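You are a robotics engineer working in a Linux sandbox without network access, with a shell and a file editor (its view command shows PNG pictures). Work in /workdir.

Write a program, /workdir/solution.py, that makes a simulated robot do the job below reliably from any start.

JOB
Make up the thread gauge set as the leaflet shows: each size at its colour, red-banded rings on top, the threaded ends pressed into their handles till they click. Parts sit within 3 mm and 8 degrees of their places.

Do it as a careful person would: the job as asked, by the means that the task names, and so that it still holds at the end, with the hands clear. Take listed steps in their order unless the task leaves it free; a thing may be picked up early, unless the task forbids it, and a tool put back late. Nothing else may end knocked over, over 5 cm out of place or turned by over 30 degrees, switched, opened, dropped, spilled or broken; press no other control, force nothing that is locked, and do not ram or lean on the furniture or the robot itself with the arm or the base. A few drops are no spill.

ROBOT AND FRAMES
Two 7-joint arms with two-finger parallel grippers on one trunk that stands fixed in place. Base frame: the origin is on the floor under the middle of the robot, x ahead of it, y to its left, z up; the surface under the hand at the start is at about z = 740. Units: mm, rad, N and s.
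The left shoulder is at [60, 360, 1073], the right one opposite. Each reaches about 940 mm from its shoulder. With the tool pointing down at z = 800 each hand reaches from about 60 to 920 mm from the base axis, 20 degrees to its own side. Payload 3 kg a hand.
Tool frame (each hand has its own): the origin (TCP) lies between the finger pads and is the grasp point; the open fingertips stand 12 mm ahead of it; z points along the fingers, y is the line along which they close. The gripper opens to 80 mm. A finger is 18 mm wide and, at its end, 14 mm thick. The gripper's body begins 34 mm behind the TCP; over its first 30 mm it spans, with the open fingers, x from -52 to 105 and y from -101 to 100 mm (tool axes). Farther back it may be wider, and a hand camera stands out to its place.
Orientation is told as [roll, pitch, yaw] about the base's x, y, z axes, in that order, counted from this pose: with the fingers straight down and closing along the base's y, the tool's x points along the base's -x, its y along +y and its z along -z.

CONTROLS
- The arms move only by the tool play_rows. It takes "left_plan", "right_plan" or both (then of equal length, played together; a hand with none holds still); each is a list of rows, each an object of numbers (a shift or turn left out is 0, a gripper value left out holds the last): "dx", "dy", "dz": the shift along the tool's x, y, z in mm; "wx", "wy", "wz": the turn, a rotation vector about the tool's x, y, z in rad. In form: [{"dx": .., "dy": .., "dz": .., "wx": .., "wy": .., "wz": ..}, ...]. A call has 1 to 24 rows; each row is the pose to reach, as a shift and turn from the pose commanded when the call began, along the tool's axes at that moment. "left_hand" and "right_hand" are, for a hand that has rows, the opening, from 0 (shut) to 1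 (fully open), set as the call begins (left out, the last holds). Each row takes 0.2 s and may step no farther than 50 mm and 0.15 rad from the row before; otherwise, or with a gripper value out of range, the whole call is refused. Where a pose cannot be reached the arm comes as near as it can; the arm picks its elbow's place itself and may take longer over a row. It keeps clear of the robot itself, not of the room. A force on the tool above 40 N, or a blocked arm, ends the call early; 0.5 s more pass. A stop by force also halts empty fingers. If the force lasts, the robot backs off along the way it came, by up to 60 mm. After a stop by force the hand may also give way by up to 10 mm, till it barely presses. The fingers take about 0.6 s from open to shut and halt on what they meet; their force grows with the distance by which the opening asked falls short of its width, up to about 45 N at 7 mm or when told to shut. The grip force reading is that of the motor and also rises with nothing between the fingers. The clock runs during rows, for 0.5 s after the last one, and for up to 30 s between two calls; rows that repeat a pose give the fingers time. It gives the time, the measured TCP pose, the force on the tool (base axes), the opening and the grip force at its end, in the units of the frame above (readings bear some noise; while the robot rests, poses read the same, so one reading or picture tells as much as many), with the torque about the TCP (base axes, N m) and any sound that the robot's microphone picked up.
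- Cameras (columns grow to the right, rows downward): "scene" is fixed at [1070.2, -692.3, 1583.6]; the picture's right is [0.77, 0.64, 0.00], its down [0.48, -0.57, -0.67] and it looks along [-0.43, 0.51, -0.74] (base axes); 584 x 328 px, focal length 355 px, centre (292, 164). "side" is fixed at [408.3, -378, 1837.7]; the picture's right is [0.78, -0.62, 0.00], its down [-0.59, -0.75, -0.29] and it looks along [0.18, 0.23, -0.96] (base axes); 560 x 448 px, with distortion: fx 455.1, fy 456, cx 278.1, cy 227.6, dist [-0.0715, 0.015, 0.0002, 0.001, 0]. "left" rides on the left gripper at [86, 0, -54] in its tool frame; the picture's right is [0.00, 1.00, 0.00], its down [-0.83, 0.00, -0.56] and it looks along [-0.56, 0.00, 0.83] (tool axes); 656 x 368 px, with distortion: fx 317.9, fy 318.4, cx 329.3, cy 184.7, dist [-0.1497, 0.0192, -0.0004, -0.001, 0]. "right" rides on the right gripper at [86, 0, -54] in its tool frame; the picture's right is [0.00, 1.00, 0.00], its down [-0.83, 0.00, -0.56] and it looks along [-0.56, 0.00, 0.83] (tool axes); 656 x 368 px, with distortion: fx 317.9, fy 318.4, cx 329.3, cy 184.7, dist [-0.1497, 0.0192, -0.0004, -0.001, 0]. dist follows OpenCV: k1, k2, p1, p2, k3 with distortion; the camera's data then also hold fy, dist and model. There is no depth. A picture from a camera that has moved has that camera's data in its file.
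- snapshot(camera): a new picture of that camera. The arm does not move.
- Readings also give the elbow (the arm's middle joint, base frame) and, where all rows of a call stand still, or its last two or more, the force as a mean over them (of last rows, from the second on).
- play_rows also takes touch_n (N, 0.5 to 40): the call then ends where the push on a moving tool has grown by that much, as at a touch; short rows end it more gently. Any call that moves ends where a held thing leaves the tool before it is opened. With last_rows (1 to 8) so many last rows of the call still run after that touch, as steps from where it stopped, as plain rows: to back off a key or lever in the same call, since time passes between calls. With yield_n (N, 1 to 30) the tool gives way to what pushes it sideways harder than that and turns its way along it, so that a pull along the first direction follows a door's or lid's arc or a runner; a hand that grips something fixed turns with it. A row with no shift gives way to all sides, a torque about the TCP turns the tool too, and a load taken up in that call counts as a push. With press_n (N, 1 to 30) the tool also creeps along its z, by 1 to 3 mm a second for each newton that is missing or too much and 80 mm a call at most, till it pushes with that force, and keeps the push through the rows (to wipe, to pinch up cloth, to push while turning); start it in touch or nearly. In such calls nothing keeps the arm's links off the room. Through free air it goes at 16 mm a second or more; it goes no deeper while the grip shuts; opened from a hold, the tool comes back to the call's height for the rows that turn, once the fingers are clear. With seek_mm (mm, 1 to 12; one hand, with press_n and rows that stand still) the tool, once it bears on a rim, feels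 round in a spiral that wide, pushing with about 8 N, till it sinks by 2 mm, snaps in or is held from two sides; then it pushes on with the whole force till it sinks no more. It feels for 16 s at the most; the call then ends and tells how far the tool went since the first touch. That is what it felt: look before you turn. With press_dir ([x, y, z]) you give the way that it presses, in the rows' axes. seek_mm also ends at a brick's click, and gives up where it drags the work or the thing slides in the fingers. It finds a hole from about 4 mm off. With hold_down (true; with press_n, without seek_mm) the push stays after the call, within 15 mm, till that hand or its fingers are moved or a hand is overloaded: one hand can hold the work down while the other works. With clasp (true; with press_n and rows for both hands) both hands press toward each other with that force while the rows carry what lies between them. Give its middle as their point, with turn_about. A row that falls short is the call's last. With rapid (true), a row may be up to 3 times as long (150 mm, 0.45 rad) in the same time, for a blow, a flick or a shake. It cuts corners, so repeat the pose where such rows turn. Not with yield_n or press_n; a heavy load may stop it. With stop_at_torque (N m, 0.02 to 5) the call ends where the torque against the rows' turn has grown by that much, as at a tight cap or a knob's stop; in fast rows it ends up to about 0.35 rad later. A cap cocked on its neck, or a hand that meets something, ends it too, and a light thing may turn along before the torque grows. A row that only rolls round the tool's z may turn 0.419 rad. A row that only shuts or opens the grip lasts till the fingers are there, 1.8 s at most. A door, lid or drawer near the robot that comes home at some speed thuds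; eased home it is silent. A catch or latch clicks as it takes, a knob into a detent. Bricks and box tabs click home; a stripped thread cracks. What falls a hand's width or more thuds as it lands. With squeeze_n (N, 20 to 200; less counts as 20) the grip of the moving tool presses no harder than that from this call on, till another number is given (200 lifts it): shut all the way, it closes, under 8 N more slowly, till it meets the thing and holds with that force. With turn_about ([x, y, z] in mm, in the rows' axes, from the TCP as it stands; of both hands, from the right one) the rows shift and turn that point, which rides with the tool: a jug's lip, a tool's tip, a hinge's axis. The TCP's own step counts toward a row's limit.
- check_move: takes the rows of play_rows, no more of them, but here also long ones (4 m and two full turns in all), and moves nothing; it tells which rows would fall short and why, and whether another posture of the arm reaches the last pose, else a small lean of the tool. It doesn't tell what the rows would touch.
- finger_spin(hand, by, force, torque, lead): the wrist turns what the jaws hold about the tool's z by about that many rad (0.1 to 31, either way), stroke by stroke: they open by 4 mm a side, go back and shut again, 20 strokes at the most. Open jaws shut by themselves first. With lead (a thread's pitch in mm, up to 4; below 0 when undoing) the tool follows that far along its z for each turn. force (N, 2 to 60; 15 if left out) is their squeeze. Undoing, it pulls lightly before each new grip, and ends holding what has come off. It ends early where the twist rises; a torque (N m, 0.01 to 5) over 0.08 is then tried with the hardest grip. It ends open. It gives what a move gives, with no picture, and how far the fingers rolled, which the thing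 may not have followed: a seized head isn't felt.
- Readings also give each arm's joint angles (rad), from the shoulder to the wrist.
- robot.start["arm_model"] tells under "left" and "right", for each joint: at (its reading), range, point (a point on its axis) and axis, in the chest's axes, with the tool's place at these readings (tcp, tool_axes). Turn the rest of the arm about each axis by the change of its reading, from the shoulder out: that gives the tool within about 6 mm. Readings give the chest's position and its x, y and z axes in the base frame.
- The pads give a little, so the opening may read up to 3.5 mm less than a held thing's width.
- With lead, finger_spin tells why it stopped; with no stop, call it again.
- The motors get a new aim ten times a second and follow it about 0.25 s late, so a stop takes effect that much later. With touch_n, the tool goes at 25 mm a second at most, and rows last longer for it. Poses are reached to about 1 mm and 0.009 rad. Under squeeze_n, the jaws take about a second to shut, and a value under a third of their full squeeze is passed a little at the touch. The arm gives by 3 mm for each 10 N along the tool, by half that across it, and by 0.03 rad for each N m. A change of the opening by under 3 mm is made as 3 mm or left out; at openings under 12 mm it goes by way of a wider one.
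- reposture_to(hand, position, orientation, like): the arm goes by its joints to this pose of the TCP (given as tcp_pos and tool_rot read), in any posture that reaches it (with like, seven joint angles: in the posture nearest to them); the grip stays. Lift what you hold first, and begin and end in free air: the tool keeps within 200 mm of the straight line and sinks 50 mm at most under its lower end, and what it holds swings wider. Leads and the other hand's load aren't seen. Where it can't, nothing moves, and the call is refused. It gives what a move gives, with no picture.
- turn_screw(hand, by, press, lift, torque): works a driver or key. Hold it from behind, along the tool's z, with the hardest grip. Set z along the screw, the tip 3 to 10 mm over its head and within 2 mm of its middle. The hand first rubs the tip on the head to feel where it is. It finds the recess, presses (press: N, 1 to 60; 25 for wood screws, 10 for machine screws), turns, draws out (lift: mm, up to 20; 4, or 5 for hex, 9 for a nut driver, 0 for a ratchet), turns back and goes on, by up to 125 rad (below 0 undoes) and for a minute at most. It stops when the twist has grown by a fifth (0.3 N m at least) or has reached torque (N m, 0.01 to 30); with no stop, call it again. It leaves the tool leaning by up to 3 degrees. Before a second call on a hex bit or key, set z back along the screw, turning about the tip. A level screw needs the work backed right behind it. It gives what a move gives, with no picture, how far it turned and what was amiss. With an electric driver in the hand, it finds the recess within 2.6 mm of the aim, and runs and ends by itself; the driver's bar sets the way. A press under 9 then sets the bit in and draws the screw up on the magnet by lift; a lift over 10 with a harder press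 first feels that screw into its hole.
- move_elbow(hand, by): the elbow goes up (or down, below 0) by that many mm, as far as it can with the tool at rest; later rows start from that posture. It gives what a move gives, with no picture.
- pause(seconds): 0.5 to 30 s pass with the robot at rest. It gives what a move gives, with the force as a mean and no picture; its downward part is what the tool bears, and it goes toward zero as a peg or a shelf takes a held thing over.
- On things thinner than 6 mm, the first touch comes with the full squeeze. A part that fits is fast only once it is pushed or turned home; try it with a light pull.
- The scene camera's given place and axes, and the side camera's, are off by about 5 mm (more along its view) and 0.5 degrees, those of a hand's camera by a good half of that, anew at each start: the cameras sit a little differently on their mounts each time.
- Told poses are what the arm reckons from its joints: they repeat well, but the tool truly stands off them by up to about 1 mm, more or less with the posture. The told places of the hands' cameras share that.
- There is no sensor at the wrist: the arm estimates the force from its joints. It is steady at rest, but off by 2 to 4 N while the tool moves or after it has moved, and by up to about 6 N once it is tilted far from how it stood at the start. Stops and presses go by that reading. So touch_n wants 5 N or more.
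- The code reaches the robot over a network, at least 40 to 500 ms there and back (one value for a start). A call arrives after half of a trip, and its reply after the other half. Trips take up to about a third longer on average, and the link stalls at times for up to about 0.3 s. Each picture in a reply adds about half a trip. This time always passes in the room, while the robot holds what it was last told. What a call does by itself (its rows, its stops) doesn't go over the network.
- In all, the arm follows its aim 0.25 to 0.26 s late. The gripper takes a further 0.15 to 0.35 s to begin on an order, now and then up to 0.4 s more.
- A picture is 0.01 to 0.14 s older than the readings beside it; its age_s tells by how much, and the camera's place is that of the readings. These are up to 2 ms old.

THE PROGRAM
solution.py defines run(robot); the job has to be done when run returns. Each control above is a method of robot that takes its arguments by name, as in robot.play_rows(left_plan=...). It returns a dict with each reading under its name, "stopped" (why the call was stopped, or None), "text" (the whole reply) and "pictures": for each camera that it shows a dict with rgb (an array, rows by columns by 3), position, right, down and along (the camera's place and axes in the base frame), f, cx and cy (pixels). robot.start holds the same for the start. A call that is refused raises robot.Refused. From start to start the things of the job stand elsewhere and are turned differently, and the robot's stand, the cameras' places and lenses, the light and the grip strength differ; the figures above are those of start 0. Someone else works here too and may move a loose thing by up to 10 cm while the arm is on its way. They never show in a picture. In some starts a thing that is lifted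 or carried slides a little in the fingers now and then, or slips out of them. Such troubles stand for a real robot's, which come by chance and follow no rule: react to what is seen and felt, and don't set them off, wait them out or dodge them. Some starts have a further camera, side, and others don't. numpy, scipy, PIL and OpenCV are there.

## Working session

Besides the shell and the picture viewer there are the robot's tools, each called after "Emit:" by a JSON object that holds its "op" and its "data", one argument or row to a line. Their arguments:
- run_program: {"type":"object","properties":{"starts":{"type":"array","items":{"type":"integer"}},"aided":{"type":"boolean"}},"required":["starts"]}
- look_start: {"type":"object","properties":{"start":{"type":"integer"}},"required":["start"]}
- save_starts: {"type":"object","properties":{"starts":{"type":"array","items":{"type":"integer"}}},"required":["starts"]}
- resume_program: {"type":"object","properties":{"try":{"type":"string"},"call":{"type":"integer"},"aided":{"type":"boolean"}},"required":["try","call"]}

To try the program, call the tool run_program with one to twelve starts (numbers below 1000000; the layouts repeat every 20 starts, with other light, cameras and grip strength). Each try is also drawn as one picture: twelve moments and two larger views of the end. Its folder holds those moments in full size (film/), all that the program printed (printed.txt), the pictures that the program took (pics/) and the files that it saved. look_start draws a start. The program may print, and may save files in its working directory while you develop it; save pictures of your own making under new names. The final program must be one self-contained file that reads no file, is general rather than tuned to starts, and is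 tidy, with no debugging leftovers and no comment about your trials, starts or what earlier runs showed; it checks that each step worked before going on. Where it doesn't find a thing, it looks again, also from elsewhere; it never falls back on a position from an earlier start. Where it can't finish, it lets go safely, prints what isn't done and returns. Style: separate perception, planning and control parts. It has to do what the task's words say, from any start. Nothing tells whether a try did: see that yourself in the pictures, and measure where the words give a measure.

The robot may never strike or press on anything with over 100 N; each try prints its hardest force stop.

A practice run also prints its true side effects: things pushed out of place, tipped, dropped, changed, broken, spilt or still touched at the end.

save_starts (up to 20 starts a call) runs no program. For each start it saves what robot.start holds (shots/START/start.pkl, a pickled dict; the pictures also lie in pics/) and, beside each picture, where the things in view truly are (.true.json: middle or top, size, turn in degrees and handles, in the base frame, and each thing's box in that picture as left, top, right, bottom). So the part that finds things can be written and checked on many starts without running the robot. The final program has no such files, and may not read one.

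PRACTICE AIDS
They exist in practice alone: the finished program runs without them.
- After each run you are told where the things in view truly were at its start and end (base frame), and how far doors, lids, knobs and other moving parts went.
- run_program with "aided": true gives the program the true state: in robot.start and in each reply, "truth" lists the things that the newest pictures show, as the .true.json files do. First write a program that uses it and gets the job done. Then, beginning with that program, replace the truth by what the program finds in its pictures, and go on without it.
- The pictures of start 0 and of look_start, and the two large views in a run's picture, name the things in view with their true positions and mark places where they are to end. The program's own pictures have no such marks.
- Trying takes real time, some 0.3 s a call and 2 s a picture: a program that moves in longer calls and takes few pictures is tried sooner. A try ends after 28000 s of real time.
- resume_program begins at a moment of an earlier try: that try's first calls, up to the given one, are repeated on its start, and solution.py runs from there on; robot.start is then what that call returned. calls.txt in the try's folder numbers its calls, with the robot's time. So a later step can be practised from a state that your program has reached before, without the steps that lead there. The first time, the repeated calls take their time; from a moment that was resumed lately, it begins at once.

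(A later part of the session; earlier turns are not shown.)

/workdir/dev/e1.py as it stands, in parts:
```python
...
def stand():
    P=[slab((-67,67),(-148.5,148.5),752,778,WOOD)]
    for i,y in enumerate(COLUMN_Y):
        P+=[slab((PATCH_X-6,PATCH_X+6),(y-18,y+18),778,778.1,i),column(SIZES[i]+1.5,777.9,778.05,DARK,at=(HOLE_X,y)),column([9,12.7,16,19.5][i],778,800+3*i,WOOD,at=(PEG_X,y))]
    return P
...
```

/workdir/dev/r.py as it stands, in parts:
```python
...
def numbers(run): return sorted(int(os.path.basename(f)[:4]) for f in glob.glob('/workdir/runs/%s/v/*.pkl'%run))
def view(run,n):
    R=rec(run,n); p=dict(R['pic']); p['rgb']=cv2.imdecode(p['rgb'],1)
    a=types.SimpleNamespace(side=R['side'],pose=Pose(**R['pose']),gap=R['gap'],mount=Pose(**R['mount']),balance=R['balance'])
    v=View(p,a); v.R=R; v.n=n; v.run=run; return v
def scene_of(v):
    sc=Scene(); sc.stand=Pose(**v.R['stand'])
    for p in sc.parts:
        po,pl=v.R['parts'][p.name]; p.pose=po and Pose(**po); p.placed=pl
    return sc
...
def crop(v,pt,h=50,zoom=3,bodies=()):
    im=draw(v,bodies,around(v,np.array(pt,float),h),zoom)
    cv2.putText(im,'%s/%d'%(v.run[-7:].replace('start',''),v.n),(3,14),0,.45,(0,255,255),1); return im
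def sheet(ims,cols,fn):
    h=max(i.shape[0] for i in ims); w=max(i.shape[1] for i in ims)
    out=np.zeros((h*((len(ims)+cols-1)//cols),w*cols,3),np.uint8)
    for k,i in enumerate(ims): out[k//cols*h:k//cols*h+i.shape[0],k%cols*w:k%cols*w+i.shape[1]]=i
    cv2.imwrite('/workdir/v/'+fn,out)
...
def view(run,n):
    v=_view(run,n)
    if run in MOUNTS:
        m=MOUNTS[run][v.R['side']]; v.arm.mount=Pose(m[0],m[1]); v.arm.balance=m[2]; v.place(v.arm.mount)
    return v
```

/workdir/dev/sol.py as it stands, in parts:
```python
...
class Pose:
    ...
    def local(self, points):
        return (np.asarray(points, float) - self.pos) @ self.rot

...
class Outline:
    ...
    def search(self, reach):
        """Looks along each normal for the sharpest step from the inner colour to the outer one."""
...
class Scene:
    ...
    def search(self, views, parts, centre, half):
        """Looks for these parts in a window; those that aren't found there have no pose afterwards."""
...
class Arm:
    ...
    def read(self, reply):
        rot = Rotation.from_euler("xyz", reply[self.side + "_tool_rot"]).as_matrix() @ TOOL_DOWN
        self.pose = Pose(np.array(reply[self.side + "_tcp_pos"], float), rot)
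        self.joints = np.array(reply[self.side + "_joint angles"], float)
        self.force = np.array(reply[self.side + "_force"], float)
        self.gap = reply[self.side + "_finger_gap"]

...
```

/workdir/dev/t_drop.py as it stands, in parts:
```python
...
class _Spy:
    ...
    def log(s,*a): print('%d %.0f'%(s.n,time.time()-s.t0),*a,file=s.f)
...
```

```bash
cd /workdir && cat src/46_planner.py src/60_arm.py; cat dev/r.py; cat dev/t_log.py; cat build.sh
```

```text
# ======================================================================================
# Planning: moving a part, looking, and getting there
# ======================================================================================

@dataclass
class Transfer:
    """One pick and put: the tool's pose in the part's frame, and where the part goes."""

    arm: object
    grasp: Pose
    width: float
    opening: float
    upright: bool
    target: Pose
    to_seat: bool
    cost: float

    def resembles(self, other):
        turns = (self.grasp.rot @ other.grasp.rot.T, self.target.rot @ other.target.rot.T)
        return self.arm is other.arm and all(np.linalg.norm(rotvec_of(rot)) < 0.3 for rot in turns)


RELEASE_PLAY = 3.5


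def reach_cost(arm, terrain, tools):
    """The strain and the palm's want of room at each tool pose; inf where the arm doesn't get there."""
    costs = terrain.palm_cost(tools)
    free = np.flatnonzero(np.isfinite(costs))
    if len(free):
        joints, strain = arm.chain.solve(tools.pos[free], tools.rot[free])
        forearm = arm.chain.forearm(joints)
        clear = (forearm[..., 2] - 90 > terrain.maps[-1].ravel()[terrain.cells(forearm)]).all(1)
        clear &= np.linalg.norm((forearm - arm.chain.shoulder * [1, -1, 1])[..., :2], axis=2).min(1) > 280
        costs[free] += np.where(clear, strain, np.inf) + 0.5 * tilt_of(Pose(0, -tools.rot[free])) ** 2
    return costs


def put_costs(arm, grasps, targets, terrain):
    """For each grasp and each target, the cost of putting the part there."""
    which, where = combinations(np.arange(len(grasps.costs)), np.arange(len(targets.pos)))
    tools = targets[where] * grasps.tools[which]
    costs = terrain.finger_cost(tools, grasps.widths[which] + 2 * RELEASE_PLAY)
    free = np.isfinite(costs)
    costs[free] += reach_cost(arm, terrain, tools[free])
    return costs.reshape(len(grasps.costs), len(targets.pos))


def shoves_mat(stand, tools, widths):
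    """Whether a fingertip closes across the mat's edge, barely above it."""
    tips = tools.pos + np.multiply.outer([-1, 1], (widths / 2 + 7.5)[:, None] * tools.rot[:, :, 1])
    beyond = (np.abs(stand.local(tips)[..., :2]) - MAT_HALF).max(-1)
    heights = tools.pos[:, 2] - fingertip_drop(tilt_of(Pose(0, -tools.rot))) - MAT_Z
    return ((beyond > -3) & (beyond < 14)).any(0) & (heights < 3)


class Mover:
    """Plans how one part is taken from where it is, to its seat or else to where it can be taken better."""

    GOOD_ENOUGH, DETOUR = 5.0, 3.0

    def __init__(self, scene, part):
        self.scene, self.part = scene, part
        self.seat = scene.seat_of(part)
        self.others, self.now = Terrain(scene, part), Terrain(scene)
        self.done = Terrain(scene, part, [part.body(self.seat)])
        self.grasps = grasps_of(part, part.pose)
        self.grasps, self.openings = self.with_finger_room(self.grasps)

    def with_finger_room(self, grasps):
        """The grasps for which the fingers fit in, and how wide they open for each."""
        tools = self.part.pose * grasps.tools
        openings = np.minimum(grasps.widths + 2 * np.array([[8.5], [5.5], [3.5], [2.4]]), 80)
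        costs = np.array([self.now.finger_cost(tools, gaps) for gaps in openings])
        cramped = np.maximum(costs.min(0), self.others.finger_cost(tools, grasps.widths))
        risks = shoves_mat(self.scene.stand, tools, grasps.widths) + self.part.distrust(grasps.tools)
        grasps = replace(grasps, costs=grasps.costs + cramped + risks)
        fits = np.isfinite(grasps.costs)
        return grasps[fits], openings[costs.argmin(0), np.arange(len(fits))][fits]

    def seatings(self, arm, grasps):
        """The part's poses at its seat, and for each grasp the cost of each."""
        spins = np.radians(np.arange(0, 360, 60 if self.part.kind == "handle" else 15))
        targets = self.seat * Pose(np.zeros((len(spins), 3)), turn_z(spins))
        return targets, put_costs(arm, grasps, targets, self.done)

    def can_seat(self, grasps):
        """Which grasps hold the part squarely and from above its middle."""
        return (np.abs(grasps.tools.rot[:, 2, 1]) < 0.1) & (grasps.tools.rot[:, 2, 2] < -0.1) & (grasps.widths > 0.9 * self.part.width)

    def picks(self, arm, among, count):
        costs = self.grasps.costs[among] + reach_cost(arm, self.now, self.part.pose * self.grasps.tools[among])
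        costs += 0.8 * (arm.chain.sign * self.scene.stand.local(self.part.pose.pos)[1] < 0)
        order = np.argsort(costs)[:count]
        order = order[np.isfinite(costs[order])]
        return among[order], costs[order]

    def transfers(self, arm, chosen, targets, costs, to_seat):
        """The cheapest few of a table of costs, by grasp and target."""
        turns = np.linalg.norm(rotvec_of(targets.rot @ self.part.pose.rot.T), axis=1)
        costs = costs + 0.05 * turns
        cells = zip(*np.unravel_index(np.argsort(costs, axis=None)[:120], costs.shape))
        return [Transfer(arm, self.grasps.tools[chosen[i]], self.grasps.widths[chosen[i]], self.openings[chosen[i]],
                         is_upright(self.part.pose), targets[j], to_seat, costs[i, j]) for i, j in cells if np.isfinite(costs[i, j])]

    def direct(self, arm):
        chosen, costs = self.picks(arm, np.flatnonzero(self.can_seat(self.grasps)), 30 if is_upright(self.part.pose) else 80)
        targets, puts = self.seatings(arm, self.grasps[chosen])
        return self.transfers(arm, chosen, targets, costs[:, None] + puts, True)

    def onward_costs(self, arm, rests):
        """For each resting pose, the cost of taking the part on from there to its seat."""
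        grasps = grasps_of(self.part, rests[0])
        grasps = grasps[self.can_seat(grasps)]
        grasps = grasps[np.argsort(grasps.costs)[:90]]
        costs = grasps.costs + self.seatings(arm, grasps)[1].min(1)
        best = np.argsort(costs)[:24]
        return (costs[best, None] + put_costs(arm, grasps[best], rests, self.others)).min(0)

    def aside(self, arm, rests, onward):
        chosen, costs = self.picks(arm, np.arange(len(self.openings)), 20)
        puts = put_costs(arm, self.grasps[chosen], rests, self.others)
        away = np.linalg.norm(rests.pos - self.part.pose.pos, axis=1) / 500
        return self.transfers(arm, chosen, rests, 0.5 * (costs[:, None] + puts) + onward + away + self.DETOUR, False)

    def plans(self, arms, to_seat=True):
        """Ways to move the part, best first; to its seat only if that is asked for."""
        side = self.scene.stand.local(self.part.pose.pos)[1]
        arms, found = sorted(arms, key=lambda arm: -arm.chain.sign * side), []
        for arm in arms if to_seat else ():
            found += self.direct(arm)
            if any(plan.cost < self.GOOD_ENOUGH for plan in found):
                return sorted(found, key=lambda plan: plan.cost)
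        rests = resting_places(self.part, is_upright(self.part.pose), self.others, self.scene.stand)
        onward = np.min([self.onward_costs(arm, rests) for arm in arms], 0) if to_seat else 0.0
        found += [plan for arm in arms for plan in self.aside(arm, rests, onward)]
        return sorted(found, key=lambda plan: plan.cost)


def open_spots(terrain, stand):
    """On either side of the stand, the point of the mat and the point of the table that are farthest from all else."""
    heights, spots = terrain.maps[0][::4, ::4], []
    cells = np.dstack([*(4 * np.indices(heights.shape) + terrain.corner[:, None, None]), heights])
    x, y, _ = np.moveaxis(stand.local(cells), -1, 0)
    for side in (-1, 1):
        usable = (x > -205) & (x < 130) & (side * y > 0) & (side * y < 540)
        rooms = [4 * ndimage.distance_transform_edt(usable & (np.abs(heights - floor) < 0.1)) for floor in (MAT_Z, TABLE_Z)]
        room = rooms[0] if rooms[0].max() > 50 else np.maximum(*rooms)
        spots.append(cells.reshape(-1, 3)[room.argmax()])
    return spots


def resting_places(part, upright, terrain, stand):
    """Poses in which a part may be set down, on the most open spots."""
    azimuths = np.radians(np.arange(0, 360, 30))
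    rots = turn_z(azimuths) if upright else lying_rot(azimuths)
    height = (part.length if upright else part.width) / 2
    return stacked([Pose(spot + height * UP, rot) for spot in open_spots(terrain, stand) for rot in rots])


def places_to_lay(scene, part, plan):
    """Poses, best first, in which a held part can be set down on a free spot, lying if it was taken so."""
    terrain = Terrain(scene, part)
    rests = resting_places(part, plan.upright, terrain, scene.stand)
    grasps = Grasps(stacked([plan.grasp]), np.array([plan.width]), np.zeros(1))
    away = np.linalg.norm(rests.pos - plan.arm.pose.pos, axis=1) / 200
    return [rests[i] for i in np.argsort(np.minimum(put_costs(plan.arm, grasps, rests, terrain)[0], 99) + away)]


def pressing_pose(arm, terrain, point):
    """A pose in which the shut fingers stand on a point, or None."""
    rots = oriented(np.zeros((12, 3)), np.radians(np.arange(0, 360, 30)))
    tools = Pose(np.tile(point + fingertip_drop(0.0) * UP, (12, 1)), rots)
    costs = reach_cost(arm, terrain, tools) + terrain.finger_cost(tools, 0.0) + 0.2 * np.linalg.norm(rotvec_of(rots @ TOOL_DOWN), axis=1)
    return tools[costs.argmin()] if np.isfinite(costs.min()) else None


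def viewpoints(arm, terrain, point, distance, pitch=0.3, yaw=0.0):
    """Tool poses, best first, from which the hand's camera is aimed at a point."""
    pitches, yaws, farther = combinations(pitch + np.array([0, -0.15, 0.15, -0.3, -0.5]), yaw + np.array([0, -0.6, 0.6, -1.2, 1.2]), [0, 40, 100])
    rots = turn_z(yaws) @ oriented(pitches[:, None] * [0, 1, 0], np.zeros(len(yaws)))
    tools = Pose(point - apply(rots, CAMERA.pos + (distance + farther[:, None]) * CAMERA.rot[:, 2]), rots)
    costs = reach_cost(arm, terrain, tools) + 2.5 * np.abs(pitches - pitch) + 0.8 * np.abs(yaws - yaw) + farther / 50
    costs[~terrain.is_open(tools, 80)] = np.inf
    return [tools[i] for i in np.argsort(costs) if np.isfinite(costs[i])]


def hover_over(terrain, tool, gap, least, load=NO_LOAD):
    """The lowest pose, at least this far straight above a tool pose, at which the hand is well clear."""
    lifts = least + np.arange(0, 200, 5.0)
    tools = Pose(tool.pos + lifts[:, None] * UP, np.broadcast_to(tool.rot, (len(lifts), 3, 3)))
    return tools[np.argmax(terrain.is_open(tools, gap, load) | (lifts == lifts[-1]))]


def flight(arm, terrain, goal, gap, load=NO_LOAD):
    """Waypoints to a goal: straight up, across at the least height that is clear, and straight down."""
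    start, end = (hover_over(terrain, pose, gap, 0, load) for pose in (arm.pose, goal))
    ups, downs = combinations(*[np.array([0, 25, 55, 90, 130, 180, 240])] * 2)
    for i in np.argsort(ups + downs):
        first, last = start.shifted(ups[i] * UP), end.shifted(downs[i] * UP)
        crossing = arm.route([first, last], 14)[len(arm.route([first], 14)):]
        if terrain.is_open(stacked(crossing), gap, load).all():
            break
    return [first, last, goal]
# ======================================================================================
# Control: the arms
# ======================================================================================

class Arm:
    """One arm's readings, and what is known of its camera."""

    def __init__(self, start, side):
        self.side = side
        self.chain = Chain(start, side)
        self.read(start)
        self.mount, self.balance = None, None

    def read(self, reply):
        rot = Rotation.from_euler("xyz", reply[self.side + "_tool_rot"]).as_matrix() @ TOOL_DOWN
        self.pose = Pose(np.array(reply[self.side + "_tcp_pos"], float), rot)
        self.joints = np.array(reply[self.side + "_joint angles"], float)
        self.force = np.array(reply[self.side + "_force"], float)
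        self.gap = reply[self.side + "_finger_gap"]

    def is_at(self, goal, distance=4.0, angle=0.04):
        off = offset(self.pose, goal)
        return np.linalg.norm(off[:3]) < distance and np.linalg.norm(off[3:]) < angle

    def route(self, goals, step=45.0, rest=0):
        """Poses, one to a row, through the goals; the wrist turns the way its last joint allows."""
        poses, last = [], self.pose
        lean, yaw = lean_and_yaw(last.rot)
        now = self.chain.bearing(last.pos) + self.chain.sign * self.joints[6]
        yaw = now + wrap(yaw - now)
        for goal in goals:
            to_lean, to_yaw = lean_and_yaw(goal.rot)
            near = yaw + wrap(to_yaw - yaw)
            to_yaw = near if abs(near - yaw) < 0.25 else self.chain.unwound(goal.pos, to_yaw)
            angle = np.linalg.norm(to_lean - lean + (to_yaw - yaw) * UP) + 0.3 * min(np.linalg.norm(to_lean - lean), abs(to_yaw - yaw))
            count = int(max(np.ceil(np.linalg.norm(goal.pos - last.pos) / step), np.ceil(angle / 0.135), 1))
            if np.linalg.norm(goal.pos - last.pos) > 1:
                poses += poses[-1:] * rest
            for t in np.arange(1, count + 1) / count:
                poses.append(Pose(last.pos + t * (goal.pos - last.pos),
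                                  oriented(lean + t * (to_lean - lean), yaw + t * (to_yaw - yaw))))
            last, lean, yaw = goal, to_lean, to_yaw
        return poses

    def rows(self, poses):
        back = self.pose.inverse()
        steps = [np.r_[step.pos, rotvec_of(step.rot)] for step in (back * pose for pose in poses)]
        return [dict(zip(("dx", "dy", "dz", "wx", "wy", "wz"), map(float, step))) for step in steps]


class Rig:
    """Plays routes on the robot and takes its pictures."""

    ROWS_PER_CALL = 22

    def __init__(self, robot):
        self.robot = robot
        self.arms = [Arm(robot.start, side) for side in ("left", "right")]
        self.stopped, self.clicked, self.slipped = None, False, False

    def other(self, arm):
        return self.arms[arm.side == "left"]

    def command(self, control, **arguments):
        """Calls one of the robot's controls and notes the readings, and whether it heard a click or lost its load."""
        try:
            reply = control(**arguments)
        except self.robot.Refused:
            self.stopped = "refused"
            return
        for arm in self.arms:
            arm.read(reply)
        self.stopped = reply["stopped"]
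        self.clicked |= any(sound in str(reply.get("heard")) for sound in ("snap", "click"))
        self.slipped |= "left the tool" in str(self.stopped)

    def play(self, routes, gap=None, **options):
        """Plays one route for each arm in routes. True if they all arrived, with no stop."""
        count = max(map(len, routes.values()))
        routes = {arm: poses + poses[-1:] * (count - len(poses)) for arm, poses in routes.items()}
        if gap is not None:
            options.update({arm.side + "_hand": float(np.clip(gap / 80, 0, 1)) for arm in routes})
        for first in range(0, count, self.ROWS_PER_CALL):
            pieces = {arm: poses[first:first + self.ROWS_PER_CALL] for arm, poses in routes.items()}
            self.command(self.robot.play_rows, **{arm.side + "_plan": arm.rows(poses) for arm, poses in pieces.items()}, **options)
            if self.stopped or not all(arm.is_at(poses[-1], 2.5, 0.014) for arm, poses in pieces.items()):
                return not self.stopped and first + self.ROWS_PER_CALL >= count and all(arm.is_at(poses[-1]) for arm, poses in routes.items())
        return True

    def move(self, arm, *goals, gap=None, step=45.0, **options):
        return self.play({arm: arm.route(goals, step, rest=2)}, gap, **options)

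    def grip(self, arm, gap):
        self.play({arm: [arm.pose] * 3}, gap)

    def press(self, arm, force, rows=5, **options):
        """Pushes straight down."""
        self.play({arm: [arm.pose] * rows}, press_n=force, press_dir=[float(x) for x in -arm.pose.rot[2]], **options)

    def reaches(self, arm, goals):
        """Whether the robot itself expects to get through these goals."""
        poses = arm.route(goals, step=150)
        picks = np.unique(np.linspace(0, len(poses) - 1, 24).round().astype(int))
        try:
            reply = self.robot.check_move(**{arm.side + "_plan": arm.rows([poses[i] for i in picks])})
        except self.robot.Refused:
            return True
        return "fall short" not in reply["text"]

    def raise_elbow(self, arm):
        """Brings an elbow that has swung aside back over the hand."""
        if abs(arm.joints[2]) > 0.8:
            self.command(self.robot.move_elbow, hand=arm.side, by=200)

    def look(self, arm):
        picture = self.robot.snapshot(camera=arm.side)["pictures"][arm.side]
        arm.mount = arm.mount or arm.pose.inverse() * told_camera(picture)
        view = View(picture, arm)
        if arm.balance is None:
            grey = view.finger_colour()
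            arm.balance = (grey[1] / grey).astype(np.float32)
        return view
# offline helpers for logged runs
import sys,pickle,glob,os; sys.path.insert(0,'/workdir/dev')
from d import *
def rec(run,n): return pickle.load(open('/workdir/runs/%s/v/%04d.pkl'%(run,n),'rb'))
def numbers(run): return sorted(int(os.path.basename(f)[:4]) for f in glob.glob('/workdir/runs/%s/v/*.pkl'%run))
def view(run,n):
    R=rec(run,n); p=dict(R['pic']); p['rgb']=cv2.imdecode(p['rgb'],1)
    a=types.SimpleNamespace(side=R['side'],pose=Pose(**R['pose']),gap=R['gap'],mount=Pose(**R['mount']),balance=R['balance'])
    v=View(p,a); v.R=R; v.n=n; v.run=run; return v
def scene_of(v):
    sc=Scene(); sc.stand=Pose(**v.R['stand'])
    for p in sc.parts:
        po,pl=v.R['parts'][p.name]; p.pose=po and Pose(**po); p.placed=pl
    return sc
def named(sc,name): return next(p for p in sc.parts if p.name==name)
def crop(v,pt,h=50,zoom=3,bodies=()):
    im=draw(v,bodies,around(v,np.array(pt,float),h),zoom)
    cv2.putText(im,'%s/%d'%(v.run[-7:].replace('start',''),v.n),(3,14),0,.45,(0,255,255),1); return im
def sheet(ims,cols,fn):
    h=max(i.shape[0] for i in ims); w=max(i.shape[1] for i in ims)
    out=np.zeros((h*((len(ims)+cols-1)//cols),w*cols,3),np.uint8)
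    for k,i in enumerate(ims): out[k//cols*h:k//cols*h+i.shape[0],k%cols*w:k%cols*w+i.shape[1]]=i
    cv2.imwrite('/workdir/v/'+fn,out)
RUNS=sorted(os.path.basename(d) for d in glob.glob('/workdir/runs/0*') if int(os.path.basename(d)[:3])>=14 and os.path.exists(d+'/v'))
def true_stand(R0,run):
    import re
    m=re.search(r'SURVEY \[ *([-\d.]+) +([-\d.]+)',open('/workdir/runs/%s/log.txt'%run).read())
    return np.array([round((float(m[1])-10)/50)*50+10,round((float(m[2])-15)/50)*50+15,0.])
try: MOUNTS=pickle.load(open('/workdir/v/mounts2.pkl','rb'))
except Exception: MOUNTS={}
_view=view
def view(run,n):
    v=_view(run,n)
    if run in MOUNTS:
        m=MOUNTS[run][v.R['side']]; v.arm.mount=Pose(m[0],m[1]); v.arm.balance=m[2]; v.place(v.arm.mount)
    return v
# ---- development logging (not part of the final program)
import pickle,time,traceback,os,io
cv2.setNumThreads(1)
np.set_printoptions(precision=1,suppress=True,linewidth=200)
_NUM={'twelve':12,'sixteen':16,'twenty':20,'twenty-four':24,'yellow':12,'green':16,'blue':20,'purple':24}
def _name(n):
    if n.split()[0] not in _NUM: return n
    return 'M%d '%_NUM[n.split()[0]]+('handle' if 'handle' in n else 'end' if n.endswith('end') else 'no-go ring' if 'no-go' in n else 'go ring')
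class _Spy:
    def __init__(s,robot):
        s.r=robot; s.start=robot.start; s.Refused=robot.Refused; s.T={}; s.n=0; s.t0=time.time(); s.f=open('log.txt','w',buffering=1); s.pic=0; s.clock=0; s.see(robot.start)
    def see(s,o):
        for t in o.get('truth') or []: s.T[_name(t['name'])]=t
        s.clock=o.get('clock',s.clock)
    def __getattr__(s,k):
        def call(**kw):
            o=getattr(s.r,k)(**kw); s.see(o); s.n+=1; s.last=o
            if k=='check_move' and 'fall short' in o['text']: s.log('   check:',o['text'][:260].replace('\n',' '))
            if k not in('snapshot','check_move'):
                side='left' if 'left_plan' in kw or kw.get('hand')=='left' else 'right'
                opts={a:b for a,b in kw.items() if a in('touch_n','press_n','seek_mm','by')}
                if opts or o['stopped'] or o.get('heard') or 'short' in o['text']:
                    extra=[l for l in o['text'].split('\n') if 'short' in l or 'seek' in l or 'since' in l]
                    s.log('   ',k[:4],side[0],opts,np.array(o[side+'_tcp_pos']),'F',np.array(o[side+'_force']),'g',o[side+'_finger_gap'],(o['stopped'] or '')[:110],o.get('heard') or '',' '.join(extra)[:200])
            return o
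        return call
    def log(s,*a): print('%d %.0f'%(s.n,time.time()-s.t0),*a,file=s.f)
    def err(s,part,pose):
        t=s.T.get(part.name)
        if pose is None: return 'None'
        if t is None: return '%s t%.0f'%(pose.pos,np.degrees(tilt_of(pose)))
        return 'err %s t%.0f/%d'%(pose.pos-t['centre'],np.degrees(tilt_of(pose)),t['tilt'])
def _wrap(cls,name,after=None,before=None):
    f=getattr(cls,name) if cls else globals()[name]
    def g(*a,**k):
        if before: before(*a,**k)
        r=f(*a,**k)
        if after: after(r,*a,**k)
        return r
    if cls: setattr(cls,name,g)
    else: globals()[name]=g
def run(robot):
    S=_Spy(robot); J=Job(S); os.makedirs('v',exist_ok=True); sc=J.scene
    def dump(view,rig,arm):
        p=dict(S.last['pictures'][arm.side]); p['rgb']=cv2.imencode('.png',p['rgb'])[1]; view.n=S.n
        pickle.dump(dict(pic=p,side=arm.side,pose=arm.pose.__dict__,gap=arm.gap,mount=arm.mount.__dict__,balance=arm.balance,truth=dict(S.T),joints=arm.joints,
            stand=sc.stand and sc.stand.__dict__,parts={q.name:(q.pose and q.pose.__dict__,q.placed) for q in sc.parts}),open('v/%04d.pkl'%S.n,'wb'))
    _wrap(Rig,'look',dump)
    def off(p): return p.pose is None or p.name in S.T and np.linalg.norm(p.pose.pos-S.T[p.name]['centre'])>3
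    _wrap(Scene,'survey',lambda r,*a:S.log('SURVEY',sc.stand.pos,[(p.name,S.err(p,p.pose)) for p in sc.loose_parts() if off(p)]))
    _wrap(Job,'seek',lambda r,j,p:S.log('  SEEK',p.name,S.err(p,p.pose)))
    _wrap(Job,'put_in_place',before=lambda j,p:S.log('==',p.name,'clock',S.clock))
    _wrap(Job,'inspect',before=lambda j:S.log('== INSPECT clock',S.clock))
    _wrap(Job,'make_room',before=lambda j,p:S.log('  MAKE ROOM'))
    M={}
    def best(r,s,p,*a,**k): M.setdefault(p.name,[]).append(round(float(r.merit),2))
    _wrap(Scene,'best_sighting',best)
    def rev(r,s,p,v): S.log('  review',p.name,r,M.get(p.name),S.err(p,p.pose),'seat',p.pose.pos-sc.stand.world(p.seat()) if sc.is_over_seat(p,p.pose) else '','yaw %s'%S.T.get(p.name,{}).get('yaw') if p.kind=='handle' else '')
    _wrap(Scene,'review',rev,before=lambda *a:M.clear())
    def plan(r,j,p,*a):
        if r: t=r.target*r.grasp; S.log('  plan',p.name,r.arm.side,'seat' if r.to_seat else 'ASIDE','c%.1f b%.0f o%.1f w%.1f h%.0f az%.0f'%(r.cost,np.degrees(np.arctan2(r.grasp.rot[2,0],-r.grasp.rot[2,2])),(r.opening-r.width)/2,r.width,r.grasp.pos[2],np.degrees(np.arctan2(t.rot[1,0],t.rot[0,0]))))
    _wrap(Job,'choose',plan)
    _wrap(Hands,'pick',lambda r,h,p,pl:S.log('  picked gap',pl.arm.gap,'q',pl.arm.joints))
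    G={}
    def sighted(r,h):
        a,p,g,new=h.hold.plan.arm,h.hold.part,G['g'],h.hold.grasp; d=new.inverse().pos-g.inverse().pos
        S.log('  sight_in shift',d,'rot',np.degrees(rotvec_of(new.rot.T@g.rot)),S.err(p,a.pose*new.inverse()),'goal',r.pos,'stand',sc.stand.pos,'q',a.joints)
        pickle.dump(dict(part=p.name,grasp=g.__dict__,new=new.__dict__,target=(r*new.inverse()).__dict__),open('v/%04d.in'%S.n,'wb'))
    _wrap(Hands,'sight_in',sighted,before=lambda h:G.update(g=h.hold.grasp))
    _wrap(Hands,'set_down',before=lambda h,t:S.log('  set_down',h.hold.part.name,t[0].pos if len(t) else None))
    _wrap(Hands,'press_home',lambda r,h,p:S.log('  pressed',p.clicked))
    init=Setback.__init__
    def said(e,m): init(e,m); S.log('  SETBACK',m)
    Setback.__init__=said
    try: J.run()
    except Exception: S.log(traceback.format_exc()); print('CRASH')
    import resource; S.log('END',S.clock,'MB',resource.getrusage(0).ru_maxrss//1000,'cpu',round(time.process_time()))
#!/bin/bash
cd /workdir; python3 - "$@" <<'P'
import glob,sys
s='\n\n'.join(open(f).read().strip('\n')+'\n' for f in sorted(glob.glob('src/*.py')))
open('dev/sol.py','w').write(s)
if len(sys.argv)>1:
    extra='' if sys.argv[1]=='final' else '\n\n'+open(sys.argv[1]).read()
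    open('solution.py','w').write(s+extra)
P
```

```bash
cd /workdir && cat dev/d.py; cat dev/e37.py; cat dev/t_drop.py | head -60; cat dev/e38.py | head -60; cat dev/ctx.sh dev/both.sh
```

```text
import sys,pickle; sys.path.insert(0,'/workdir/dev')
import numpy as np, cv2
from mont import mont
def load(s): return pickle.load(open('/workdir/data/s%d.pkl'%s,'rb'))
import types
exec(open('/workdir/dev/sol.py').read())
np.set_printoptions(precision=2,suppress=True,linewidth=200)
def views_of(D,mounts=None):
    arms={s:types.SimpleNamespace(side=s,mount=mounts[s] if mounts else Pose(np.zeros(3),np.eye(3)),balance=np.ones(3,np.float32)) for s in('left','right')}
    for s,a in arms.items():
        c=np.median([np.median(np.r_[l['pic']['rgb'][335:355,95:125].reshape(-1,3),l['pic']['rgb'][335:355,535:565].reshape(-1,3)],0)/np.median(np.r_[l['pic']['rgb'][335:355,95:125].reshape(-1,3),l['pic']['rgb'][335:355,535:565].reshape(-1,3)],0)[1] for l in D['log'] if l['side']==s],0)
        a.balance=(1/c).astype(np.float32)
    V=[]
    for l in D['log']:
        a=arms[l['side']]; a.pose=Pose(l['pos'],l['rot']); a.gap=l['gap']; v=View(l['pic'],a); v.tag=l['tag']; v.side=l['side']; V.append(v)
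    return V
def draw(v,bodies,box=None,zoom=3,screens=()):
    im=np.clip(v.rgb*v.arm.balance,0,255).astype(np.uint8)[...,::-1]
    if box is None: box=(0,0,*v.SIZE)
    x0,y0,x1,y1=[int(b) for b in box]
    M=np.array([[zoom,0,-x0*zoom],[0,zoom,-y0*zoom]],float)
    im=cv2.warpAffine(im,M,(int((x1-x0)*zoom),int((y1-y0)*zoom)),flags=cv2.INTER_CUBIC)
    for b in bodies:
        o=Outline(b,v,[*v.fingers,*screens],2.0)
        if not len(o.points): continue
        for u,t in zip((o.pixels-[x0,y0])*zoom,o.trust/(1+(o.misses/1.3)**4)): cv2.circle(im,tuple((u*8).round().astype(int)),8,(0,255*t,255*(1-t)),-1,cv2.LINE_AA,3)
    return im
def around(v,p,h=60):
    u=v.project(p); return (u[0]-h,u[1]-h,u[0]+h,u[1]+h)
def grid(im,xs,ys,step=10):
    from cam import grid as g
    return g(np.clip(im,0,255).astype(np.uint8),xs,ys,step)
NUM={'twelve':0,'sixteen':1,'twenty':2,'twenty-four':3,'yellow':0,'green':1,'blue':2,'purple':3}
def kind_of(name):
    if name.split()[0] not in NUM: return None
    return ('handle' if 'handle' in name else 'end' if name.endswith('end') else 'no-go ring' if 'no-go' in name else 'go ring'),NUM[name.split()[0]]
def calibrated(s):
    M=pickle.load(open('/workdir/v/mounts1.pkl','rb'))[s]; D=load(s)
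    return D,views_of(D,{k:Pose(*M[k][:2]) for k in M}),Pose(*M['right'][2:])
from r import *
import re
np.set_printoptions(precision=0,suppress=True,linewidth=200)
ims=[]
for run in sys.argv[1:]:
    L=open('/workdir/runs/%s/log.txt'%run).read().split('\n'); N=numbers(run); st=true_stand(None,run)
    for i,l in enumerate(L):
        if m:=re.search(r'== (M\d+ [-a-z ]+) clock',l): name=m[1]
        if 'INJECT' in l:
            n=int(l.split()[0]); p=np.array(re.search(r'\[(.*?)\]',l)[1].split(),float)
            ks=[k for k in N if k>n][:2]; t=rec(run,ks[1])['truth'].get(name); c=np.array(t['centre'])
            sk=next(x for x in L[i:] if 'SEEK '+name in x or 'SURVEY' in x)
            print(run[-2:],ks[0],name.ljust(14),'from',p-st,'landed',c-st,t['tilt'],'|',sk.split(name)[-1][:40])
            if 'None' in sk or t['tilt']>100 or c[2]>775: ims.append(crop(best_views([view(run,k) for k in ks],c,1)[0] if best_views([view(run,k) for k in ks],c,1) else view(run,ks[0]),c,50,2.5))
sheet(ims,5,'a.png')
SEED=0
# ---- development logging (not part of the final program)
import pickle,time,traceback,os,io
cv2.setNumThreads(1)
np.set_printoptions(precision=1,suppress=True,linewidth=200)
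_NUM={'twelve':12,'sixteen':16,'twenty':20,'twenty-four':24,'yellow':12,'green':16,'blue':20,'purple':24}
def _name(n):
    if n.split()[0] not in _NUM: return n
    return 'M%d '%_NUM[n.split()[0]]+('handle' if 'handle' in n else 'end' if n.endswith('end') else 'no-go ring' if 'no-go' in n else 'go ring')
class _Spy:
    def __init__(s,robot):
        s.r=robot; s.start=robot.start; s.Refused=robot.Refused; s.T={}; s.n=0; s.t0=time.time(); s.f=open('log.txt','w',buffering=1); s.pic=0; s.clock=0; s.see(robot.start)
    def see(s,o):
        for t in o.get('truth') or []: s.T[_name(t['name'])]=t
        s.clock=o.get('clock',s.clock)
    def __getattr__(s,k):
        def call(**kw):
            o=getattr(s.r,k)(**kw); s.see(o); s.n+=1; s.last=o
            if k=='check_move' and 'fall short' in o['text']: s.log('   check:',o['text'][:260].replace('\n',' '))
            if k not in('snapshot','check_move'):
                side='left' if 'left_plan' in kw or kw.get('hand')=='left' else 'right'
                opts={a:b for a,b in kw.items() if a in('touch_n','press_n','seek_mm','by')}
                if opts or o['stopped'] or o.get('heard') or 'short' in o['text']:
                    extra=[l for l in o['text'].split('\n') if 'short' in l or 'seek' in l or 'since' in l]
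                    s.log('   ',k[:4],side[0],opts,np.array(o[side+'_tcp_pos']),'F',np.array(o[side+'_force']),'g',o[side+'_finger_gap'],(o['stopped'] or '')[:110],o.get('heard') or '',' '.join(extra)[:200])
            return o
        return call
    def log(s,*a): print('%d %.0f'%(s.n,time.time()-s.t0),*a,file=s.f)
    def err(s,part,pose):
        t=s.T.get(part.name)
        if pose is None: return 'None'
        if t is None: return '%s t%.0f'%(pose.pos,np.degrees(tilt_of(pose)))
        return 'err %s t%.0f/%d'%(pose.pos-t['centre'],np.degrees(tilt_of(pose)),t['tilt'])
def _wrap(cls,name,after=None,before=None):
    f=getattr(cls,name) if cls else globals()[name]
    def g(*a,**k):
        if before: before(*a,**k)
        r=f(*a,**k)
        if after: after(r,*a,**k)
        return r
    if cls: setattr(cls,name,g)
    else: globals()[name]=g
def run(robot):
    S=_Spy(robot); J=Job(S); os.makedirs('v',exist_ok=True); sc=J.scene
    def dump(view,rig,arm):
        p=dict(S.last['pictures'][arm.side]); p['rgb']=cv2.imencode('.png',p['rgb'])[1]; view.n=S.n
        pickle.dump(dict(pic=p,side=arm.side,pose=arm.pose.__dict__,gap=arm.gap,mount=arm.mount.__dict__,balance=arm.balance,truth=dict(S.T),joints=arm.joints,
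            stand=sc.stand and sc.stand.__dict__,parts={q.name:(q.pose and q.pose.__dict__,q.placed) for q in sc.parts}),open('v/%04d.pkl'%S.n,'wb'))
    _wrap(Rig,'look',dump)
    def off(p): return p.pose is None or p.name in S.T and np.linalg.norm(p.pose.pos-S.T[p.name]['centre'])>3
    _wrap(Scene,'survey',lambda r,*a:S.log('SURVEY',sc.stand.pos,[(p.name,S.err(p,p.pose)) for p in sc.loose_parts() if off(p)]))
    _wrap(Job,'seek',lambda r,j,p:S.log('  SEEK',p.name,S.err(p,p.pose)))
    _wrap(Job,'put_in_place',before=lambda j,p:S.log('==',p.name,'clock',S.clock))
    _wrap(Job,'inspect',before=lambda j:S.log('== INSPECT clock',S.clock))
    _wrap(Job,'make_room',before=lambda j,p:S.log('  MAKE ROOM'))
    M={}
    def best(r,s,p,*a,**k): M.setdefault(p.name,[]).append(round(float(r.merit),2))
    _wrap(Scene,'best_sighting',best)
    def rev(r,s,p,v): S.log('  review',p.name,r,M.get(p.name),S.err(p,p.pose),'seat',p.pose.pos-sc.stand.world(p.seat()) if sc.is_over_seat(p,p.pose) else '','yaw %s'%S.T.get(p.name,{}).get('yaw') if p.kind=='handle' else '')
    _wrap(Scene,'review',rev,before=lambda *a:M.clear())
from r import *
for run,n,name,s in(('020_start11',1088,'M16 end',11),('020_start15',1072,'M16 end',15)):
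    N=numbers(run); v=view(run,[k for k in N if k>n][4]); sc=scene_of(v); p=named(sc,name); A=[Arm(load(s)['start'],x) for x in('left','right')]
    print(run,sc.stand.local(p.pose.pos),p.pose.rot[:,2],[q.name for q in sc.parts if q.placed and q.kind=='end'])
    for k in range(6):
        M=Mover(sc,p); P=M.plans(A,False); print('  fingers fit',len(M.openings),'plans',len(P),P and round(P[0].cost,1))
        if P: break
        free=[q for q in sc.parts if q is not p and q.pose and not(q.kind=='end' and q.placed) and not any(o.placed and sc.below(o) is q for o in sc.parts)]
        q=min(free,key=lambda q:np.linalg.norm((q.pose.pos-p.pose.pos)[:2])); print('  remove',q.name); q.placed=False; q.pose=None
A=[Arm(load(11)['start'],x) for x in('left','right')]
for x,z in((450,1000),(550,1000),(450,1080)):
  for a in A:
    yaws=np.radians(np.arange(0,360,45)); rots=oriented(np.tile([-a.chain.sign*np.pi/2,0,0],(8,1)),yaws)
    j,st=a.chain.solve(np.tile([x,0,z],(8,1)).astype(float),rots); print(x,z,a.side,rots[0,:,2],st)
#!/bin/bash
# usage: ctx.sh run pattern before after [max]
grep -v "check:" /workdir/runs/$1/log.txt | sed 's/stopped in row \([0-9]*\) ([a-z]* hand): the force on the tool changed.*/TOUCH/; s/; the commanded.*//' | grep -m${5:-1} -B${3:-6} -A${4:-0} -E "$2" | sed "s,\(.\) q \[.*,\1,; s, stand \[.*,,; s,play ,,; s,stopped in row . (.* hand): ,," | cut -c1-150
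#!/bin/bash
cd /workdir/dev; export OMP_NUM_THREADS=1 OPENBLAS_NUM_THREADS=1
python3 $1 015_start0 015_start1 015_start2 015_start3 015_start4 015_start5 016_start6 14 15 16 > ../v/o0.txt 2>&1 &
python3 $1 016_start7 016_start8 016_start9 016_start10 014_start11 016_start12 016_start13 17 18 19 > ../v/o1.txt 2>&1; wait; cat ../v/o0.txt ../v/o1.txt
```

```bash
cd /workdir/dev && diff t_log.py t_drop.py; cat > e40.py <<'E'
from r import *
ims=[]
for run,n,name in(('020_start15',166,None),('020_start19',164,None),('020_start12',1140,None),('020_start11',136,None),('020_start12',55,None),('020_start11',1088,None),('020_start15',1072,None)):
    L=open('/workdir/runs/%s/log.txt'%run).read().split('\n')
    import re
    for l in L:
        if l and l.split()[0].isdigit() and int(l.split()[0])>n: break
        if m:=re.search(r'== (M\d+ [-a-z ]+) clock',l): name=m[1]
    N=numbers(run); ks=[k for k in N if k>=n][:2]; V=[view(run,k) for k in ks]; t=V[1].R['truth'][name]; c=np.array(t['centre']); sc=scene_of(V[1])
    print(run,ks,name,sc.stand.local(c),t['tilt'])
    for v in V: ims.append(crop(v,c,50,2.2))
sheet(ims,6,'a.png')
E
python3 e40.py
```

```text
0a1
> SEED=0
71a73,81
>     rng=np.random.default_rng(int(abs(robot.start['left_tcp_pos'][0]*1000+robot.start['right_tcp_pos'][1]*10))+SEED); trav=Hands.travel; dropped=set()
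>     def travel(h,arm,goal,gap=None,load=NO_LOAD,terrain=None):
>         if h.hold and len(load) and h.hold.plan.to_seat and h.hold.part.name not in dropped and np.linalg.norm(goal.pos-arm.pose.pos)>90 and rng.random()<.3:
>             dropped.add(h.hold.part.name); R=arm.route(flight(arm,terrain,goal,arm.gap,load),15)
>             loc=np.abs(sc.stand.local(stacked(R).pos))[:,1]; ks=[k for k in range(len(R)) if loc[k]<190 and (loc[k]>70 or k<len(R)*.8)]
>             if ks:
>                 h.rig.play({arm:R[:rng.choice(ks)+1]}); S.log('  INJECT',arm.pose.pos); h.rig.grip(arm,min(arm.gap+14,80)); h.rig.grip(arm,0); h.rig.slipped=True; return False
>         return trav(h,arm,goal,gap,load,terrain)
>     Hands.travel=travel
020_start15 [166, 168] M20 no-go ring [  -7.9  -119.78  818.39] 0
020_start19 [164, 166] M20 no-go ring [  3.27 -51.94 811.  ] 20
020_start12 [1140, 1143] M12 end [ 46.18 114.29 854.32] 12
020_start11 [136, 138] M20 no-go ring [  -9.61 -187.97  758.22] 180
020_start12 [55, 57] M16 go ring [ -0.58 192.15 760.15] 180
020_start11 [1088, 1090] M16 end [  4.59  83.95 785.9 ] 90
020_start15 [1072, 1074] M16 end [ 14.29 123.09 785.83] 90
```

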